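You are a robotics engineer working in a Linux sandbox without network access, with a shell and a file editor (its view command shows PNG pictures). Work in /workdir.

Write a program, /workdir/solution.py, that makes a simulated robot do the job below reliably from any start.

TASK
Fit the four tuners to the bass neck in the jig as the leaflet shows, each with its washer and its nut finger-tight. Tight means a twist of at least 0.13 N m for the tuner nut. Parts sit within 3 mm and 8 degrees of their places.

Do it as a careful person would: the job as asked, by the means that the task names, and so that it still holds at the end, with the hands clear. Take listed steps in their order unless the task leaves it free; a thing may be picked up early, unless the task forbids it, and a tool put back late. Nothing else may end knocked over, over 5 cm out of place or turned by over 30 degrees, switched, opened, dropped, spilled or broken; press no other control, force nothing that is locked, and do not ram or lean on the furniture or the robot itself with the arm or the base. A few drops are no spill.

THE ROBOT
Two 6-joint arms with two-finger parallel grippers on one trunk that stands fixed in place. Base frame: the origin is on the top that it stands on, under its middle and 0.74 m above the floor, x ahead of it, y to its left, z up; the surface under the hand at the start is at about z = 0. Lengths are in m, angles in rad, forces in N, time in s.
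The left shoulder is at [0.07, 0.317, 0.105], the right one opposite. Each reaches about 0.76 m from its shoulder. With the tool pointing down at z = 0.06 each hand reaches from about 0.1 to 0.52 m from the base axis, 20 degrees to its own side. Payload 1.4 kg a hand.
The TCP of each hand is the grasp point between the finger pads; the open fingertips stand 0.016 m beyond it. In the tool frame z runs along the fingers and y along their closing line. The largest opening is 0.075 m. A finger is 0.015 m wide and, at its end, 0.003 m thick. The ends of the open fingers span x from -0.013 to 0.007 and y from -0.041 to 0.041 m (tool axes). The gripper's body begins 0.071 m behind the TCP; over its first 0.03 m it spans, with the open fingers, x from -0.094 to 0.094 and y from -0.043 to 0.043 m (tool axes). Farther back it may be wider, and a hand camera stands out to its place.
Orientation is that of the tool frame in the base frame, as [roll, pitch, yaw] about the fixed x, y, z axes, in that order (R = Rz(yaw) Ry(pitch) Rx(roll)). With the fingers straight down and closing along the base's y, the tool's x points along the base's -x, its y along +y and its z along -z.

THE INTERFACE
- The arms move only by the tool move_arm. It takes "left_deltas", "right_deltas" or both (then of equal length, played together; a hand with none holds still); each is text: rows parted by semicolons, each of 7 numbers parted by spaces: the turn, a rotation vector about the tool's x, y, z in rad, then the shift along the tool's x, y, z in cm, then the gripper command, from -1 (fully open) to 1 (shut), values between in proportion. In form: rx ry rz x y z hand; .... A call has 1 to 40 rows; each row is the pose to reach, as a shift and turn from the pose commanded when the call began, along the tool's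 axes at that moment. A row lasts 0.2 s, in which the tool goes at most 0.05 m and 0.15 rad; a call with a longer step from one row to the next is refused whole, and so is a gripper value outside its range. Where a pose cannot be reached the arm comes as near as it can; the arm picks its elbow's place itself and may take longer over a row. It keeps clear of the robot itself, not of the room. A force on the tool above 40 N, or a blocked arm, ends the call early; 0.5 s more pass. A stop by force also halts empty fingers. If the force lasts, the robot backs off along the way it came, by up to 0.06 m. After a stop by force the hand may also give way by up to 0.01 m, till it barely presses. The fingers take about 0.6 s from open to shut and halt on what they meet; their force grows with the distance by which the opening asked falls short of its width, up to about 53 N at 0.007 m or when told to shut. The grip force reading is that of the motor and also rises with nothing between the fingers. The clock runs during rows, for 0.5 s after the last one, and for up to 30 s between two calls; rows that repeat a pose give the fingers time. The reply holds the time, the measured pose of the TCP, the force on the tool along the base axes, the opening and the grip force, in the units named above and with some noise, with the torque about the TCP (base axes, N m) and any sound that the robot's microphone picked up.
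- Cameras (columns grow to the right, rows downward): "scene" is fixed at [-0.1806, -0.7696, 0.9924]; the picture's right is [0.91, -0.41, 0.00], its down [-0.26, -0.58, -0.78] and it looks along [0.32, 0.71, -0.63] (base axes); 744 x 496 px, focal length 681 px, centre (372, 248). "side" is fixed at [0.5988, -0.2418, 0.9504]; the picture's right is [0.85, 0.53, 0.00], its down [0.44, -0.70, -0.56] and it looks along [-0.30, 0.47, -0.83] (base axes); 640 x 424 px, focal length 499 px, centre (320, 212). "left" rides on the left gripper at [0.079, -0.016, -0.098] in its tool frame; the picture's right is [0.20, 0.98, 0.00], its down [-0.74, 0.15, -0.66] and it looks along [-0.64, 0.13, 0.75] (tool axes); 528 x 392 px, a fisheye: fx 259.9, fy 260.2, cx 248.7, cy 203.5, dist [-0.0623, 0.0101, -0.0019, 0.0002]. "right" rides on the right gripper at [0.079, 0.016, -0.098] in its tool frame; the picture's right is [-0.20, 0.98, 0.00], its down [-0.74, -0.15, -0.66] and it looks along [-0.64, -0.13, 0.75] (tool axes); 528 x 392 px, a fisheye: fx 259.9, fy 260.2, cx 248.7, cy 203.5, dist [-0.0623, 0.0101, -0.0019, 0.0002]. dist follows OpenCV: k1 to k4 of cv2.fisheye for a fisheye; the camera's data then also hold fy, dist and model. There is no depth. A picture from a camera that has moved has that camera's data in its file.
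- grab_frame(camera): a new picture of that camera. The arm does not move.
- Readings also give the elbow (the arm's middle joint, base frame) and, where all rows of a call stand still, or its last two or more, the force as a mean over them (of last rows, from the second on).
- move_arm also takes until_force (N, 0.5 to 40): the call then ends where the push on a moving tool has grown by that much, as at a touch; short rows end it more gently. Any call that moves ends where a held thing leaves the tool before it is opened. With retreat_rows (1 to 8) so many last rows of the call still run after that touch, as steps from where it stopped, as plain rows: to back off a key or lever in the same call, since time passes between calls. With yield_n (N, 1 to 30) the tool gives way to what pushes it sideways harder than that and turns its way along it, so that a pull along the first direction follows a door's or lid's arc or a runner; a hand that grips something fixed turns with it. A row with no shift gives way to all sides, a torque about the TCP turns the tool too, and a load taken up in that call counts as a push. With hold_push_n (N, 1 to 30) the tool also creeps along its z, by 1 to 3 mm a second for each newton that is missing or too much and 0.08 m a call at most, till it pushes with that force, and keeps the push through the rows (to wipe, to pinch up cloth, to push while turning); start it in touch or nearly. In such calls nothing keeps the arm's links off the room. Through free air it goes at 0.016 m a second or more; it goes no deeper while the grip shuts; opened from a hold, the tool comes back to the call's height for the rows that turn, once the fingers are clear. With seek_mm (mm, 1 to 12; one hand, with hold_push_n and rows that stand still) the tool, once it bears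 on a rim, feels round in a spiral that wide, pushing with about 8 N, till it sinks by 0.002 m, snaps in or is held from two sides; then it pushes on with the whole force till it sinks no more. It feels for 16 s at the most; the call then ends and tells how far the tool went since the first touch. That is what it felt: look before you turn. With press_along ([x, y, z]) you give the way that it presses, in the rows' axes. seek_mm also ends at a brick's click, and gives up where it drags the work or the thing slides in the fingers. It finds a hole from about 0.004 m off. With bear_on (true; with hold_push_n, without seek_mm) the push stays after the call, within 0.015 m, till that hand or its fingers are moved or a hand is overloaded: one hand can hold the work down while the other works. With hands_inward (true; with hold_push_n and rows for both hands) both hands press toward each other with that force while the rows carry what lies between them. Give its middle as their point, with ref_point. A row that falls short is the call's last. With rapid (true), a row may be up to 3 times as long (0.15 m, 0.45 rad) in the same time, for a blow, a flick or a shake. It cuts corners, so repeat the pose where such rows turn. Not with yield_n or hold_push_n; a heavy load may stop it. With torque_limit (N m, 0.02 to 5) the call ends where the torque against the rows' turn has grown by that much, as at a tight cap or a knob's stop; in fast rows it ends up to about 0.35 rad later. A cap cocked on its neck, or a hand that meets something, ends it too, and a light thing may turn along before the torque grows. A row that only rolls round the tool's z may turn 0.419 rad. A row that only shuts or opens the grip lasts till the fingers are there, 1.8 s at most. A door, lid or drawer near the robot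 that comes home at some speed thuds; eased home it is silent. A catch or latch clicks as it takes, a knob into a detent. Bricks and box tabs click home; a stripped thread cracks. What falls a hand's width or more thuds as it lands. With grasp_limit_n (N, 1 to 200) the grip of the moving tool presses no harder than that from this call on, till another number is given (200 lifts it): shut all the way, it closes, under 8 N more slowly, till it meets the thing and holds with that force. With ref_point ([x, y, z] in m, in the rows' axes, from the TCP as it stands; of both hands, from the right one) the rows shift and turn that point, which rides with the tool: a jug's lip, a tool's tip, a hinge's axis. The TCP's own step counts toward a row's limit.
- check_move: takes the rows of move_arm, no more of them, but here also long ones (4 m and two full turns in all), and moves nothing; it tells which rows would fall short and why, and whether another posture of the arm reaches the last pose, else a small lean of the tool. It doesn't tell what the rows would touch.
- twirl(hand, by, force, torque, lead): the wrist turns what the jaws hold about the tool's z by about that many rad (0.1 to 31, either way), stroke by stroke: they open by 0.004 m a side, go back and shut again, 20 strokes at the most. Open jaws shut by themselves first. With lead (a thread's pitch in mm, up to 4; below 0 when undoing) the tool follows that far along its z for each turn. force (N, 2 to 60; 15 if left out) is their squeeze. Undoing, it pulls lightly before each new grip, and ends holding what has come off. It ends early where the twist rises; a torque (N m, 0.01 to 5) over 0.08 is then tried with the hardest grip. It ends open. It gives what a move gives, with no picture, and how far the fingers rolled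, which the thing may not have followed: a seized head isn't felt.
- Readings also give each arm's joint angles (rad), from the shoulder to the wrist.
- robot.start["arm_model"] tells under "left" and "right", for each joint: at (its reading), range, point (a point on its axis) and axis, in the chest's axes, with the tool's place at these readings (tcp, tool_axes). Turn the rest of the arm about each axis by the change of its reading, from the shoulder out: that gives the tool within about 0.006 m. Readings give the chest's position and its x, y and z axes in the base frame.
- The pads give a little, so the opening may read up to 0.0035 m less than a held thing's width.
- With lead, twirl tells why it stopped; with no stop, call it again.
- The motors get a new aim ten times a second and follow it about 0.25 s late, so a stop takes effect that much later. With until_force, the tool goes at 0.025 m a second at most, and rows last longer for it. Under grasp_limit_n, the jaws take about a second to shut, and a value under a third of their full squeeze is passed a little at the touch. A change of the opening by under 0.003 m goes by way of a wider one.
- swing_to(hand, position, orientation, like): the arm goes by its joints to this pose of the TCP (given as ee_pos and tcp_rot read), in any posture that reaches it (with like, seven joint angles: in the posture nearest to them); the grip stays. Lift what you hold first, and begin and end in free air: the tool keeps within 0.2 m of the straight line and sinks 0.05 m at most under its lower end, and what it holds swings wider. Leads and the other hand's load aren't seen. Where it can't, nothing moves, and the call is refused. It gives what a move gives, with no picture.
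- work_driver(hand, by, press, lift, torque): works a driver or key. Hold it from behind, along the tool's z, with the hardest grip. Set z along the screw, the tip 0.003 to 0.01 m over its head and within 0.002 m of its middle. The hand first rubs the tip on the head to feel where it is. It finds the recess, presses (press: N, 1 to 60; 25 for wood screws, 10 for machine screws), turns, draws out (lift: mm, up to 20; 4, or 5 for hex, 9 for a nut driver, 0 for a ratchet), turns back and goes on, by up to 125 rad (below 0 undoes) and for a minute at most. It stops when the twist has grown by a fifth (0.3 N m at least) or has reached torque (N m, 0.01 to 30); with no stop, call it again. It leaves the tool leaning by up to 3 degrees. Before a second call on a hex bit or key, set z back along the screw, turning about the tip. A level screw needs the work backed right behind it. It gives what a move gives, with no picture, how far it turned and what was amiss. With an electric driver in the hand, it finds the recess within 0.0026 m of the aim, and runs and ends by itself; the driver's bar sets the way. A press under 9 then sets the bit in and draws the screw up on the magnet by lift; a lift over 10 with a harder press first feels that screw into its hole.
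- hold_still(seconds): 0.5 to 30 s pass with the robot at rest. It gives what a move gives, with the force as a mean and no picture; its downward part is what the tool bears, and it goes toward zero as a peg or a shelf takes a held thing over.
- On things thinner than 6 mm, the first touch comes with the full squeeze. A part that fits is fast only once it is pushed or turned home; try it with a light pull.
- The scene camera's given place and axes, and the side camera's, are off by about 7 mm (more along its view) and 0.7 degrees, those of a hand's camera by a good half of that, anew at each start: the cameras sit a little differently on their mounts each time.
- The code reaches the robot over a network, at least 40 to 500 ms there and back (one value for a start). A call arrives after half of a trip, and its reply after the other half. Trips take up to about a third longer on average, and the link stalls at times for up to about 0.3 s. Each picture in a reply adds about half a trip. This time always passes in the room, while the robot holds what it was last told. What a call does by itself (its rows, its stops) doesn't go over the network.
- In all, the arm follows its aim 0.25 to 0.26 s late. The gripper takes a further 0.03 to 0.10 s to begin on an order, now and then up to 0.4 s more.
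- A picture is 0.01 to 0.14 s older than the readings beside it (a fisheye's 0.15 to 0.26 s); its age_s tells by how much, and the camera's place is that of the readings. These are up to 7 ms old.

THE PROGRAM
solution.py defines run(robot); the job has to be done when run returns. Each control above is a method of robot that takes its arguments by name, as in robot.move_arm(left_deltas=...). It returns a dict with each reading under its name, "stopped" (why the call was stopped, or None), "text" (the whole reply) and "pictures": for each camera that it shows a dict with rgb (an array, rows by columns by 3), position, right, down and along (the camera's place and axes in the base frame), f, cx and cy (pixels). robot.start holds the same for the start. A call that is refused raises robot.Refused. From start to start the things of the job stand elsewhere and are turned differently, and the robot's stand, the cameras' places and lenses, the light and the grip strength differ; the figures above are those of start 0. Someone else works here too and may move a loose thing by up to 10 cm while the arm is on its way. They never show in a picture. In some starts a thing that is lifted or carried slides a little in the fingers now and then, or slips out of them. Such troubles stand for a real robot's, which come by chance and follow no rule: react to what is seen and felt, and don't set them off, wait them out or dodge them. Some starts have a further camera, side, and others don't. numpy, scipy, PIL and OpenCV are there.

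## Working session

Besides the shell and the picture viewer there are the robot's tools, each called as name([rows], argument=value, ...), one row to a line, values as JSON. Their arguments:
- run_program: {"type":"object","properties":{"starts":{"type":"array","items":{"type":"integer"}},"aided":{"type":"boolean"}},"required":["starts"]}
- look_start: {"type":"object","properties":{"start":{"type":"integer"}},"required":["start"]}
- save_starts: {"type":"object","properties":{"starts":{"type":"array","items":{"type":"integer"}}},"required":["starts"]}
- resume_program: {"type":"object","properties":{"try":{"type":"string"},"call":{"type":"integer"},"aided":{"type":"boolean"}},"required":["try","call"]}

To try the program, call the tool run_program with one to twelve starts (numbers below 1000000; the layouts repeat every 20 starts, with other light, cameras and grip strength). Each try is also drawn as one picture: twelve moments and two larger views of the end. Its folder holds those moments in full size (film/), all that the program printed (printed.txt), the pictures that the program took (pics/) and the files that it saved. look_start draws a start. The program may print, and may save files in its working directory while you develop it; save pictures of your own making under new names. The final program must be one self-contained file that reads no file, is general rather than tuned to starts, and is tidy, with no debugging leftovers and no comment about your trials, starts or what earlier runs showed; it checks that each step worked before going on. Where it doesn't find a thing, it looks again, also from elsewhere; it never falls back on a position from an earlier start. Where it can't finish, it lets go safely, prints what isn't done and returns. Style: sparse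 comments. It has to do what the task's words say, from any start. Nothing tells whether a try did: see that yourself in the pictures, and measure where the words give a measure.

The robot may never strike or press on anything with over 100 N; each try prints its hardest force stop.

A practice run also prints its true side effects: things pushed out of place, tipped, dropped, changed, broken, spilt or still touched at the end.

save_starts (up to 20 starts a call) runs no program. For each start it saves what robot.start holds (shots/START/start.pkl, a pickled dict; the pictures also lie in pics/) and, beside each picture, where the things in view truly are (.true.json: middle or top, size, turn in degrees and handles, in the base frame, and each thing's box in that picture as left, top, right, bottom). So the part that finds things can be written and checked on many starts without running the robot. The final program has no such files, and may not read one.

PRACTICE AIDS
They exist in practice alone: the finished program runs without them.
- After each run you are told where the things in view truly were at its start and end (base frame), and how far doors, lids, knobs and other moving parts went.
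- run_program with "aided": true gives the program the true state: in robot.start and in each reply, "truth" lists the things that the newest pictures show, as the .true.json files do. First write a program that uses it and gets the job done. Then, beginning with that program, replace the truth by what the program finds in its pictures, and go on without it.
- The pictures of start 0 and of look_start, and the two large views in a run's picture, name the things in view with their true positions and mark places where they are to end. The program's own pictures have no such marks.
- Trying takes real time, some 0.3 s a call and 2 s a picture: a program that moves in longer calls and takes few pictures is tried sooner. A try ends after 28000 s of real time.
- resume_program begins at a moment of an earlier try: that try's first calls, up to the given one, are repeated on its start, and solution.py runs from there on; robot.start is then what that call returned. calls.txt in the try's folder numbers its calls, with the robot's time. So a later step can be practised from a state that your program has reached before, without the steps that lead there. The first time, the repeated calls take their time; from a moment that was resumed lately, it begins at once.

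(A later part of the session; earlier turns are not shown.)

View /workdir/runs/003_start16/film.png

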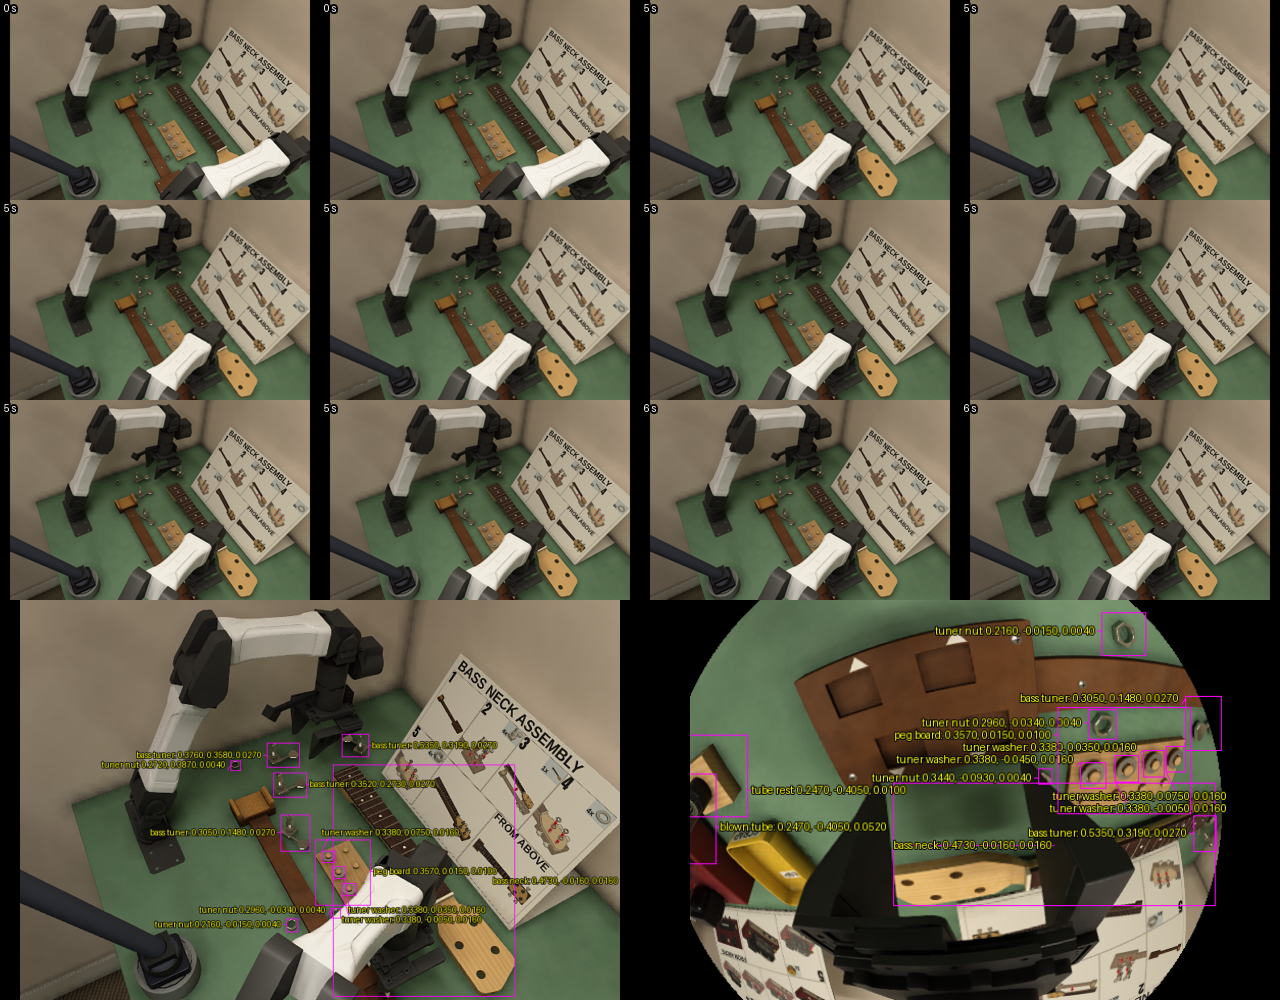

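```bash
cd /workdir; cat > dev.py <<'EOF'
import numpy as np, time, os, pickle, sys
from scipy.spatial.transform import Rotation as Rot
np.set_printoptions(precision=4, suppress=True, linewidth=160)
def down(yaw=0., pitch=0., roll=0.):
    """yaw: heading of the camera's view; pitch>0: fingers lean ahead"""
    return Rot.from_euler('z',yaw).as_matrix()@Rot.from_euler('y',-pitch).as_matrix()@Rot.from_euler('x',roll).as_matrix()@np.diag([-1.,1,-1])
class Bot:
    def __init__(s, robot):
        s.r=robot; s.last=robot.start; s.log=[]; s.g={'left':-1,'right':-1}
        s.P={h:s.pos(h) for h in s.g}; s.R={h:s.rot(h) for h in s.g}
    def pos(s,h): return np.array(s.last[h+'_ee_pos'])
    def rot(s,h): return Rot.from_euler('xyz',s.last[h+'_tcp_rot']).as_matrix()
    def rec(s,kind,h,r,**k):
        if 'time_s' in r: s.last=r
        s.log.append(dict(kind=kind,hand=h,P=s.P[h].copy() if h in s.P else None,R=s.R[h].copy() if h in s.P else None,read={a:b for a,b in s.last.items() if a not in('pictures','arm_model')},pics=r['pictures'],truth=r.get('truth'),**k))
        if r['stopped']: print('STOP',r['stopped'])
        return r
    def swing(s,h,P,R):
        r=s.r.swing_to(hand=h,position=list(map(float,P)),orientation=list(map(float,Rot.from_matrix(R).as_euler('xyz'))))
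        s.P[h]=np.array(P,float); s.R[h]=R
        return s.rec('swing',h,r)
    def rows(s,h,poses,g=None,**k):
        if g is not None: s.g[h]=g
        t=[]
        for P,R in poses:
            t.append(' '.join('%.5f'%x for x in [*Rot.from_matrix(s.R[h].T@R).as_rotvec(),*(100*s.R[h].T@(np.array(P)-s.P[h])),s.g[h]]))
        r=s.r.move_arm(**{h+'_deltas':';'.join(t)},**k)
        s.P[h]=np.array(poses[-1][0],float); s.R[h]=poses[-1][1]
        return s.rec('move',h,r,kw=k,poses=poses)
    def move(s,h,P=None,R=None,g=None,step=.04,turn=.14,hold=0,**k):
        P=s.P[h] if P is None else np.array(P,float); R=s.R[h] if R is None else R
        w=Rot.from_matrix(s.R[h].T@R).as_rotvec()
        n=int(max(1,np.ceil(np.linalg.norm(P-s.P[h])/step),np.ceil(np.linalg.norm(w)/turn)))
        poses=[(s.P[h]+(P-s.P[h])*i/n, s.R[h]@Rot.from_rotvec(w*i/n).as_matrix()) for i in range(1,n+1)]
        return s.rows(h,poses+[poses[-1]]*hold,g,**k)
    def pic(s,cam,tag=''):
        return s.rec('pic',cam,s.r.grab_frame(camera=cam),tag=tag)['pictures'][cam]
    def save(s): pickle.dump(s.log,open('log.pkl','wb'))
    def err(s,h): return np.r_[1000*(s.pos(h)-s.P[h]),np.degrees(Rot.from_matrix(s.rot(h)@s.R[h].T).as_rotvec())]
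EOF
cat > solution.py <<'EOF'
import sys; sys.path.insert(0,'/workdir')
from dev import *
def run(robot):
    b=Bot(robot); D=np.radians; t0=time.time()
    try:
        h='right'
        b.swing(h,[.28,-.17,.12],down())
        for g in (-1,-.4,.3,.97,-1):
            b.move(h,g=g,hold=3); b.pic(h,'fingers')
        for P,y,p in [([.27,-.16,.06],0,0),([.29,-.17,.06],60,0),([.26,-.13,.07],110,0),([.27,-.19,.07],-60,0),([.22,-.16,.08],0,-30),([.27,-.14,.17],0,-20),
                      ([.27,-.09,.07],30,0),([.34,-.04,.06],40,0),([.34,-.04,.04],90,0),([.36,-.02,.10],60,-10),([.43,-.2,.08],0,-10),([.47,-.2,.06],0,0),([.47,-.16,.08],80,0),([.40,-.1,.15],30,0),([.28,-.17,.12],0,0)]:
            b.move(h,[P[0],P[1],max(P[2],.1)],down(D(y),D(p)))
            b.move(h,P,hold=2); b.pic(h,'view'); print(h,P,y,p,b.err(h),b.last[h+'_force'])
        for ax in range(3):
            for d in (1,1,2,2,2,-1,-1,-2,-2,-2,-2):
                P=b.P[h].copy(); P[ax]+=d/1000; b.move(h,P); print(ax,d,b.err(h),b.last[h+'_force'])
        h='left'
        b.swing(h,[.38,.28,.12],down())
        for g in (-1,-.4,.3,.97,-1):
            b.move(h,g=g,hold=3); b.pic(h,'fingers')
        for P,y,p in [([.37,.27,.085],0,0),([.35,.27,.085],-60,0),([.35,.27,.085],60,0),([.33,.22,.085],-100,0),([.27,.25,.085],0,0),([.27,.22,.1],-60,0),([.45,.22,.08],0,0),([.45,.2,.08],-70,0),([.36,.08,.08],-40,0),([.27,.05,.08],-60,0),([.3,.15,.2],-30,-20),([.38,.28,.12],0,0)]:
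            b.move(h,[P[0],P[1],max(P[2],.1)],down(D(y),D(p)))
            b.move(h,P,hold=2); b.pic(h,'view'); print(h,P,y,p,b.err(h),b.last[h+'_force'])
    finally:
        b.save(); print('wall',t0,time.time())
EOF
```

```text
(no output)
```

run_program(starts=[16,13,7])

```text
start 16: the program ran to its end; ended at 143 s after 136 calls; force stops 0; side effects: none; picture: runs/004_start16/film.png
truly, at the start (base frame, m): bass neck middle [0.473, -0.016, 0.016], turned -89.0 degrees; bass tuner middle [0.376, 0.358, 0.027], turned -88.0 degrees; tuner washer middle [0.338, 0.075, 0.016], turned 90.0 degrees; bass tuner middle [0.352, 0.273, 0.027], turned -88.0 degrees; tuner washer middle [0.338, 0.035, 0.016], turned 90.0 degrees; bass tuner middle [0.305, 0.148, 0.027], turned -156.0 degrees; tuner washer middle [0.338, -0.005, 0.016], turned 90.0 degrees; bass tuner middle [0.535, 0.319, 0.027], turned 25.0 degrees; tuner washer middle [0.338, -0.045, 0.016], turned 90.0 degrees; tuner nut middle [0.296, -0.034, 0.004], turned 172.0 degrees; tuner nut middle [0.272, 0.387, 0.004], turned 148.0 degrees; tuner nut middle [0.344, -0.093, 0.004], turned -166.0 degrees; tuner nut middle [0.216, -0.015, 0.004], turned 96.0 degrees; scrap tray middle [0.392, -0.395, 0.016], turned -90.0 degrees; blown tube middle [0.247, -0.405, 0.052], turned -90.0 degrees; tube rest middle [0.247, -0.405, 0.01], turned -90.0 degrees
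truly, at the end (base frame, m): bass neck middle [0.473, -0.016, 0.016], turned -89.0 degrees; bass tuner middle [0.376, 0.358, 0.027], turned -88.0 degrees; tuner washer middle [0.343, 0.084, 0.016], turned 92.0 degrees; bass tuner middle [0.394, 0.245, 0.027], turned -88.0 degrees; tuner washer middle [0.344, 0.044, 0.016], turned 91.0 degrees; bass tuner middle [0.305, 0.148, 0.027], turned -156.0 degrees; tuner washer middle [0.345, 0.004, 0.016], turned 91.0 degrees; bass tuner middle [0.535, 0.319, 0.027], turned 25.0 degrees; tuner washer middle [0.348, -0.034, 0.016], turned 89.0 degrees; tuner nut middle [0.296, -0.034, 0.004], turned 172.0 degrees; tuner nut middle [0.272, 0.387, 0.004], turned 148.0 degrees; tuner nut middle [0.375, -0.233, 0.004], turned 162.0 degrees; tuner nut middle [0.216, -0.015, 0.004], turned 96.0 degrees; peg board middle [0.365, 0.026, 0.01], turned -89.0 degrees; blown tube middle [0.247, -0.405, 0.052], turned -90.0 degrees; tube rest middle [0.247, -0.405, 0.01], turned -90.0 degrees
  7.7918   0.2195] [1.3, -1.0, -0.9]
1 -1 [-46.4    -16.     -70.2     -0.2195   7.7918   0.2195] [1.5, -0.7, -0.3]
1 -2 [-45.9    -14.8    -70.4     -0.2078   7.6776   0.0477] [1.0, 0.4, -0.1]
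1 -2 [-45.6    -13.3    -70.4     -0.2078   7.6776   0.0477] [0.4, 1.1, 0.0]
1 -2 [-44.9    -12.7    -70.      -0.0896   7.6204  -0.0172] [2.3, 1.4, 0.1]
1 -2 [-44.5    -12.3    -69.7     -0.0218   7.5058  -0.0218] [0.3, 1.2, 0.1]
2 1 [-44.2    -12.6    -70.6     -0.0173   7.5058  -0.0896] [0.1, 0.2, 0.6]
2 1 [-44.1    -13.     -70.8      0.097    7.3911  -0.097 ] [-0.1, 0.4, -1.5]
2 2 [-45.2    -14.2    -72.      -0.02     7.735   -0.2032] [0.6, 1.1, -0.1]
2 2 [-46.1    -15.3    -73.5     -0.1831   8.022   -0.3055] [-0.6, -0.5, -0.4]
2 2 [-46.7    -15.7    -74.4     -0.3011   8.194   -0.2398] [-0.2, -0.1, -2.4]
2 -1 [-46.7    -15.4    -73.4     -0.3052   8.1938  -0.1826] [-0.3, 0.6, -0.7]
2 -1 [-46.6    -15.5    -72.3     -0.3052   8.1938  -0.1826] [-0.3, 1.1, -1.7]
2 -2 [-46.4    -15.4    -70.7     -0.191    8.0791  -0.191 ] [-0.3, 0.7, -0.4]
2 -2 [-44.9    -14.4    -69.5      0.0476   7.6203  -0.2078] [0.9, 1.2, 1.0]
2 -2 [-44.6    -14.3    -69.1      0.0474   7.5057  -0.2078] [0.8, 0.4, 1.3]
2 -2 [-44.5    -14.5    -68.1      0.1044   7.391   -0.2114] [0.1, 0.1, 0.4]
left [0.37, 0.27, 0.085] 0 0 [ 0.3     1.3    -1.7     0.0356  0.5729 -0.3206] [2.5, 0.5, -0.6]
left [0.35, 0.27, 0.085] -60 0 [ 0.6     0.9     1.2    -0.0053  0.2355  0.7797] [2.4, 0.4, 1.2]
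left [0.35, 0.27, 0.085] 60 0 [ 0.1    -0.4    -0.3    -0.0572  0.4706 -0.494 ] [2.0, 0.5, 0.2]
left [0.33, 0.22, 0.085] -100 0 [-0.4     0.8     2.3     0.0829  0.4853  0.6152] [1.3, 0.5, 0.6]
left [0.27, 0.25, 0.085] 0 0 [ 1.3    -1.3     1.6    -0.0913  0.0004 -0.4923] [0.8, -0.9, 0.7]
left [0.27, 0.22, 0.1] -60 0 [-0.8     0.8    -4.5     0.1884  0.8131  0.6106] [0.0, -0.1, 0.1]
left [0.45, 0.22, 0.08] 0 0 [ 1.3    -2.1     4.4    -0.0935 -0.5153 -0.4927] [0.5, 1.4, 0.3]
left [0.45, 0.2, 0.08] -70 0 [ 0.6     0.2    -5.9     0.2335  0.8556  0.5841] [3.0, -0.7, -0.1]
left [0.36, 0.08, 0.08] -40 0 [ 0.      1.3    -3.      0.1992  0.7319 -0.4256] [2.6, -2.3, 0.0]
left [0.27, 0.05, 0.08] -60 0 [ 0.2    -1.     -1.6     0.227   0.6353  0.3804] [1.7, -0.8, 0.9]
left [0.3, 0.15, 0.2] -30 -20 [ -6.2    -68.4    -74.9    -11.3628 -12.2676 -18.4548] [-1.3, 1.8, -1.5]
left [0.38, 0.28, 0.12] 0 0 [  33.1    -101.9     -68.1      -8.3697   -9.5779  -18.187 ] [-0.7, 0.1, -0.5]
wall 1797961111.4985392 1797961357.120539

start 13: the program ran to its end; ended at 137 s after 136 calls; force stops 2, the hardest at 40 N; side effects: none; picture: runs/004_start13/film.png
truly, at the start (base frame, m): bass neck middle [0.475, -0.005, 0.016], turned -89.0 degrees; bass tuner middle [0.365, 0.299, 0.027], turned -90.0 degrees; tuner washer middle [0.345, 0.076, 0.016], turned 88.0 degrees; bass tuner middle [0.322, 0.38, 0.027], turned 27.0 degrees; tuner washer middle [0.344, 0.036, 0.016], turned 88.0 degrees; bass tuner middle [0.505, 0.351, 0.027], turned 55.0 degrees; tuner washer middle [0.343, -0.004, 0.016], turned 88.0 degrees; bass tuner middle [0.357, 0.225, 0.027], turned -43.0 degrees; tuner washer middle [0.341, -0.044, 0.016], turned 88.0 degrees; tuner nut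 middle [0.24, 0.113, 0.014], turned -5.0 degrees; tuner nut middle [0.185, 0.23, 0.004], turned -107.0 degrees; tuner nut middle [0.27, 0.035, 0.014], turned 100.0 degrees; tuner nut middle [0.284, 0.144, 0.009], turned 27.0 degrees; scrap tray middle [0.392, -0.395, 0.016], turned -90.0 degrees; blown tube middle [0.247, -0.405, 0.052], turned -90.0 degrees; tube rest middle [0.247, -0.405, 0.01], turned -90.0 degrees
truly, at the end (base frame, m): bass neck middle [0.475, -0.005, 0.016], turned -89.0 degrees; bass tuner middle [0.365, 0.299, 0.027], turned -90.0 degrees; tuner washer middle [0.343, 0.121, 0.016], turned 70.0 degrees; bass tuner middle [0.322, 0.38, 0.027], turned 27.0 degrees; tuner washer middle [0.33, 0.083, 0.016], turned 70.0 degrees; bass tuner middle [0.505, 0.351, 0.027], turned 55.0 degrees; tuner washer middle [0.316, 0.046, 0.016], turned 70.0 degrees; bass tuner middle [0.357, 0.225, 0.027], turned -43.0 degrees; tuner washer middle [0.303, 0.009, 0.016], turned 59.0 degrees; tuner nut middle [0.24, 0.113, 0.014], turned -5.0 degrees; tuner nut middle [0.185, 0.23, 0.004], turned -107.0 degrees; tuner nut middle [0.27, 0.035, 0.014], turned 100.0 degrees; tuner nut middle [0.284, 0.144, 0.009], turned 27.0 degrees; peg board middle [0.341, 0.059, 0.01], turned -111.0 degrees; blown tube middle [0.247, -0.405, 0.052], turned -90.0 degrees; tube rest middle [0.247, -0.405, 0.01], turned -90.0 degrees
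 15.0504  58.8164] [1.7, 0.9, -0.3]
1 -1 [-98.2    -20.2    -29.       0.5905  15.0504  58.8164] [0.5, -0.1, 0.0]
1 -2 [-97.4    -18.9    -28.8      0.5905  15.0504  58.8164] [1.2, 1.4, -0.4]
1 -2 [-96.6    -18.     -28.9      0.7016  15.1075  58.7445] [0.5, 0.9, 0.5]
1 -2 [-95.7    -16.9    -29.2      0.7016  15.1075  58.7445] [0.6, 1.7, 1.0]
1 -2 [-94.     -16.6    -29.2      0.8137  15.0338  58.7492] [-0.6, 0.0, 0.2]
2 1 [-94.1    -16.5    -30.2      0.8137  15.0338  58.7492] [0.3, -0.5, 0.1]
2 1 [-94.1    -16.5    -31.2      0.8137  15.0338  58.7492] [-0.7, 0.1, -1.1]
2 2 [-94.4    -16.8    -32.5      0.7535  15.1369  58.737 ] [-0.3, 0.0, -0.5]
2 2 [-93.3    -16.2    -32.4      0.8137  15.0338  58.7492] [-0.3, -0.1, -0.2]
2 2 [-92.9    -15.6    -31.5      0.8137  15.0338  58.7492] [-2.3, -1.2, -1.7]
2 -1 [-92.9    -15.5    -30.5      0.874   14.9307  58.7614] [0.1, 0.4, -1.1]
2 -1 [-92.9    -15.5    -29.5      0.874   14.9307  58.7614] [-0.4, -0.1, -0.3]
2 -2 [-92.8    -15.4    -27.7      0.874   14.9307  58.7614] [0.1, 0.7, 0.5]
2 -2 [-93.1    -15.6    -27.6      0.874   14.9307  58.7614] [0.2, 0.4, 0.1]
2 -2 [-93.8    -16.5    -27.9      0.8137  15.0338  58.7492] [0.6, 0.7, 0.7]
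2 -2 [-93.8    -16.5    -27.5      0.874   14.9307  58.7614] [0.3, 0.7, 1.1]
left [0.37, 0.27, 0.085] 0 0 [ 1.4     1.2     0.8    -0.3766  0.4021 -0.3191] [2.1, 0.5, 1.6]
left [0.35, 0.27, 0.085] -60 0 [ 0.3    -1.      0.2    -0.3512  0.0332  0.6071] [1.7, 0.3, 1.1]
left [0.35, 0.27, 0.085] 60 0 [ 0.5    -1.3     1.4    -0.0819  0.0871 -0.4931] [0.5, -0.6, 1.3]
left [0.33, 0.22, 0.085] -100 0 [-1.      0.     -0.5     0.064   0.3723  0.5006] [1.3, -0.6, 1.0]
left [0.27, 0.25, 0.085] 0 0 [ 0.9    -0.9     2.8     0.091  -0.0577 -0.4923] [1.5, -0.1, 0.2]
left [0.27, 0.22, 0.1] -60 0 [-0.8     1.6    -2.5    -0.0011  0.5696  0.6088] [-0.7, 0.7, -0.9]
left [0.45, 0.22, 0.08] 0 0 [ 0.5    -0.9     4.      0.0332 -0.172  -0.4923] [2.0, -1.0, 1.4]
left [0.45, 0.2, 0.08] -70 0 [ 0.6     1.7    -3.8     0.3211  0.949   0.5851] [3.4, -0.4, 0.1]
left [0.36, 0.08, 0.08] -40 0 [ 0.5     0.5    -2.9     0.1121  0.8059 -0.4822] [2.9, -2.2, 1.0]
left [0.27, 0.05, 0.08] -60 0 [ 3.7    -3.      9.1    -0.9615 -0.0586  0.6616] [2.3, -2.1, 2.5]
left [0.3, 0.15, 0.2] -30 -20 [-19.     -64.8    -67.2     -9.4823  -9.711  -19.9562] [-1.4, 1.6, -0.5]
left [0.38, 0.28, 0.12] 0 0 [  29.8    -114.2     -67.2      -8.9705   -9.8611  -19.7293] [1.1, -0.7, 1.3]
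wall 1797961107.9421887 1797961344.783814

start 7: the program ran to its end; ended at 169 s after 136 calls; force stops 2, the hardest at 54 N; side effects: none; picture: runs/004_start7/film.png
truly, at the start (base frame, m): bass neck middle [0.466, -0.03, 0.016], turned -89.0 degrees; bass tuner middle [0.407, 0.374, 0.027], turned 24.0 degrees; tuner washer middle [0.338, 0.075, 0.016], turned 90.0 degrees; bass tuner middle [0.352, 0.239, 0.027], turned -99.0 degrees; tuner washer middle [0.338, 0.035, 0.016], turned 90.0 degrees; bass tuner middle [0.355, 0.171, 0.027], turned -76.0 degrees; tuner washer middle [0.338, -0.005, 0.016], turned 90.0 degrees; bass tuner middle [0.311, 0.351, 0.027], turned 159.0 degrees; tuner washer middle [0.338, -0.045, 0.016], turned 90.0 degrees; tuner nut middle [0.25, 0.149, 0.014], turned -68.0 degrees; tuner nut middle [0.237, 0.192, 0.014], turned 78.0 degrees; tuner nut middle [0.371, -0.11, 0.004], turned 42.0 degrees; tuner nut middle [0.29, -0.048, 0.004], turned 113.0 degrees; scrap tray middle [0.392, -0.395, 0.016], turned -90.0 degrees; blown tube middle [0.247, -0.405, 0.052], turned -90.0 degrees; tube rest middle [0.247, -0.405, 0.01], turned -90.0 degrees
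truly, at the end (base frame, m): bass neck middle [0.466, -0.03, 0.016], turned -89.0 degrees; bass tuner middle [0.407, 0.374, 0.027], turned 24.0 degrees; tuner washer middle [0.338, 0.075, 0.016], turned 90.0 degrees; bass tuner middle [0.374, 0.286, 0.027], turned -94.0 degrees; tuner washer middle [0.338, 0.035, 0.016], turned 90.0 degrees; bass tuner middle [0.355, 0.171, 0.027], turned -76.0 degrees; tuner washer middle [0.338, -0.005, 0.016], turned 90.0 degrees; bass tuner middle [0.311, 0.351, 0.027], turned 159.0 degrees; tuner washer middle [0.338, -0.045, 0.016], turned 90.0 degrees; tuner nut middle [0.25, 0.149, 0.014], turned -68.0 degrees; tuner nut middle [0.237, 0.192, 0.014], turned 78.0 degrees; tuner nut middle [0.371, -0.11, 0.004], turned 42.0 degrees; tuner nut middle [0.29, -0.048, 0.004], turned 113.0 degrees; blown tube middle [0.247, -0.405, 0.052], turned -90.0 degrees; tube rest middle [0.247, -0.405, 0.01], turned -90.0 degrees; peg board middle [0.357, 0.015, 0.01], turned -90.0 degrees
 22.4416] [1.3, 0.4, 0.2]
1 -2 [ -30.4    -128.8     -30.       -5.64     18.5778   22.2146] [0.5, 0.9, -0.5]
1 -2 [ -30.2    -129.3     -29.9      -5.6211   18.5823   22.1011] [1.2, 0.4, -0.6]
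1 -2 [ -29.8    -128.6     -30.       -5.4528   18.6149   22.0727] [0.4, 1.0, -1.0]
1 -2 [ -29.5    -128.1     -29.9      -5.4528   18.6149   22.0727] [-0.4, 0.4, -0.3]
2 1 [ -29.5    -128.1     -30.9      -5.4528   18.6149   22.0727] [0.1, 0.0, -1.6]
2 1 [ -29.2    -127.7     -31.       -5.4311   18.5017   22.0733] [-2.1, 0.3, -0.8]
2 2 [ -28.5    -127.6     -31.2      -5.4499   18.4975   22.1868] [-1.6, 0.6, 0.0]
2 2 [ -27.4    -127.4     -31.1      -5.4171   18.3276   22.1878] [-1.3, -0.4, -1.7]
2 2 [ -27.     -127.4     -30.7      -5.439    18.4408   22.1872] [-0.4, 0.2, -0.9]
2 -1 [ -27.     -127.5     -29.8      -5.439    18.4408   22.1872] [-0.5, 0.3, -0.4]
2 -1 [ -27.     -127.      -28.7      -5.4578   18.4366   22.3007] [0.3, -0.5, 0.0]
2 -2 [ -26.6    -127.5     -26.9      -5.4171   18.3276   22.1878] [0.3, 1.0, 0.9]
2 -2 [ -27.3    -127.4     -27.3      -5.4171   18.3276   22.1878] [1.4, 0.7, 1.8]
2 -2 [ -27.8    -127.8     -27.8      -5.4171   18.3276   22.1878] [0.5, -0.2, 1.2]
2 -2 [ -28.2    -127.9     -27.9      -5.4171   18.3276   22.1878] [-0.1, 0.6, 0.8]
left [0.37, 0.27, 0.085] 0 0 [-0.5     2.2     1.2    -0.2628  0.4013 -0.0903] [3.5, -0.8, 1.1]
left [0.35, 0.27, 0.085] -60 0 [ 0.8     1.3     2.3    -0.145   0.0208  0.7221] [1.9, -0.3, 0.9]
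left [0.35, 0.27, 0.085] 60 0 [ 0.4    -0.8     0.9    -0.053   0.1366 -0.4931] [2.2, -0.7, 0.7]
left [0.33, 0.22, 0.085] -100 0 [ 0.8     0.3     2.2    -0.2202  0.0721  0.6151] [1.2, -0.8, 0.9]
left [0.27, 0.25, 0.085] 0 0 [ 0.2    -1.5     2.     -0.0218  0.2866 -0.6069] [0.9, 0.7, 1.1]
left [0.27, 0.22, 0.1] -60 0 [-0.3     0.8    -2.8     0.0558  0.4708  0.8377] [-0.7, 0.8, -1.1]
left [0.45, 0.22, 0.08] 0 0 [ 0.4    -0.5     3.9     0.0221 -0.2293 -0.6069] [0.7, -0.7, 0.2]
left [0.45, 0.2, 0.08] -70 0 [ 0.1     2.1    -3.7     0.3062  0.822   0.6988] [3.7, -1.3, 0.5]
left [0.36, 0.08, 0.08] -40 0 [ 0.1     1.5    -4.4     0.2867  0.6579 -0.4262] [2.8, -2.6, 0.4]
left [0.27, 0.05, 0.08] -60 0 [-0.4     0.1     0.4     0.2424  0.3801  0.6083] [1.1, -1.4, 2.0]
left [0.3, 0.15, 0.2] -30 -20 [-19.1    -56.1    -72.4     -8.3504  -8.7119 -17.9082] [-2.3, 1.2, -0.4]
left [0.38, 0.28, 0.12] 0 0 [ 29.4    -99.6    -66.1     -7.822   -9.2775 -17.7288] [-0.1, 0.2, 0.8]
wall 1797961106.8530858 1797961381.5190876
```

```bash
cd /workdir; head -20 runs/004_start16/printed.txt; grep STOP runs/004_start*/printed.txt; python3 -c "
import pickle
L=pickle.load(open('runs/004_start16/log.pkl','rb'))
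for i,e in enumerate(L[:60]):
    t=e['read']['text']
    x=[l for l in t.split('\n') if 'short' in l or 'note' in l.lower()]
    if x and e['kind']!='pic': print(i,e['kind'],e['P'],x, e['read']['right_joint angles'])
"
```

```text
right [0.27, -0.16, 0.06] 0 0 [ 1.8     0.3     4.3     0.3776 -0.5158 -0.0323] [0.0, -0.3, 0.9]
right [0.29, -0.17, 0.06] 60 0 [ 0.5     1.4     3.5     0.6876 -0.6403 -0.6092] [0.2, -0.1, 1.1]
right [0.26, -0.13, 0.07] 110 0 [ 0.4     1.3     4.5     0.6518 -0.289  -0.476 ] [0.2, 0.6, 0.0]
right [0.27, -0.19, 0.07] -60 0 [ 0.3     1.      3.4     0.121  -0.4333  0.7226] [0.5, 0.1, 1.7]
right [0.22, -0.16, 0.08] 0 -30 [ 2.1    -0.9     1.5    -0.3314 -0.7779 -0.2484] [1.2, 0.2, 0.5]
right [0.27, -0.14, 0.17] 0 -20 [-37.5    -15.6    -71.3      0.2994   7.6736  -0.2207] [-0.8, -1.0, -0.4]
right [0.27, -0.09, 0.07] 30 0 [-48.     -21.8    -33.      -1.3407   6.3566  -0.7942] [1.8, 1.0, 24.5]
right [0.34, -0.04, 0.06] 40 0 [-87.7    -48.7    -19.6     -7.4618  14.3823  -2.252 ] [-0.9, 1.5, 26.8]
right [0.34, -0.04, 0.04] 90 0 [-92.3    -72.5      1.7    -14.4047  12.61    -4.5493] [-5.0, -1.1, 37.1]
right [0.36, -0.02, 0.1] 60 -10 [-59.5    -29.1    -67.3     -3.8034   9.3962  -0.3495] [-2.8, -1.9, 2.7]
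right [0.43, -0.2, 0.08] 0 -10 [-41.2     16.5    -54.3      7.5251   3.7355  -0.8632] [4.9, 7.8, 16.0]
right [0.47, -0.2, 0.06] 0 0 [-73.       5.     -38.       4.0488  10.7401  -1.151 ] [1.0, 5.0, 22.6]
right [0.47, -0.16, 0.08] 80 0 [-89.6    -55.     -53.1     -9.5909  15.0248  -3.7642] [-1.9, -3.2, 15.4]
right [0.4, -0.1, 0.15] 30 0 [-43.1    -18.1    -93.2     -0.4115   7.8415   0.0669] [-0.5, -0.6, -1.7]
right [0.28, -0.17, 0.12] 0 0 [-44.8    -12.9    -69.8      0.0514   7.5062   0.6001] [1.6, 0.3, 0.5]
0 1 [-45.7    -13.2    -69.8      0.0014   7.5631   0.4894] [-0.1, 1.4, -0.4]
0 1 [-46.3    -13.6    -69.8      0.0052   7.5631   0.4322] [0.3, 0.5, -0.9]
0 2 [-48.3    -13.5    -69.7      0.0052   7.5631   0.4322] [-0.6, -0.3, -0.4]
0 2 [-49.4    -15.     -70.3     -0.0256   7.7349   0.0355] [-1.1, 0.1, -0.1]
0 2 [-49.1    -15.4    -70.3     -0.0171   7.7349  -0.0895] [-2.3, -0.5, -0.6]
runs/004_start13/printed.txt:STOP stopped in row 4 (right hand): the force on the tool passed its limit at 40 N (the readings are from after the stop); the commanded pose is now the measured one
runs/004_start13/printed.txt:STOP stopped in row 2 (right hand): the force on the tool passed its limit at 40 N (the readings are from after the stop); the commanded pose is now the measured one
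runs/004_start7/printed.txt:STOP stopped in row 4 (right hand): the force on the tool passed its limit at 54 N (the readings are from after the stop); the commanded pose is now the measured one
runs/004_start7/printed.txt:STOP stopped in row 3 (right hand): the force on the tool passed its limit at 40 N (the readings are from after the stop); the commanded pose is now the measured one
26 move [ 0.27 -0.14  0.17] ['right hand out of reach, approached as far as the arm can: row 1 (row 1: joint 4 at its end (1 is at the shoulder); short by 0.01 m and 0.017 rad)'] [0.459, 0.344, 0.0, 1.71, 1.524, 1.358, 0.415]
```

```bash
cd /workdir; cat > sheet.py <<'EOF'
import sys,pickle,cv2,numpy as np
def pics(run,cam=None):
    L=pickle.load(open(f'runs/{run}/log.pkl','rb'))
    return [e for e in L if e['kind']=='pic' and cam in (None,e['hand'])]
def im(e): return e['pics'][e['hand']]['rgb'][...,::-1].copy()
def sheet(ims,cols,out,scale=1,labels=None):
    ims=[cv2.resize(a,None,fx=scale,fy=scale,interpolation=cv2.INTER_CUBIC) if scale!=1 else a.copy() for a in ims]
    H=max(a.shape[0] for a in ims); W=max(a.shape[1] for a in ims)
    ims=[cv2.copyMakeBorder(a,0,H-a.shape[0],0,W-a.shape[1],0) for a in ims]
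    if labels:
        for a,l in zip(ims,labels): cv2.putText(a,str(l),(4,16),0,.55,(0,255,255),1)
    while len(ims)%cols: ims.append(ims[0]*0)
    cv2.imwrite(out,np.vstack([np.hstack(ims[i:i+cols]) for i in range(0,len(ims),cols)]))
EOF
python3 -c "
from sheet import *
E=pics('004_start16','right')
sheet([im(E[i])[:260,40:460] for i in (5,6,8,9)],2,'v/a.png',2)
E=pics('004_start16','left')
sheet([im(E[i])[:260,40:460] for i in (5,6,7,8,9,11)],2,'v/b.png',2)
"
```

```text
(no output)
```

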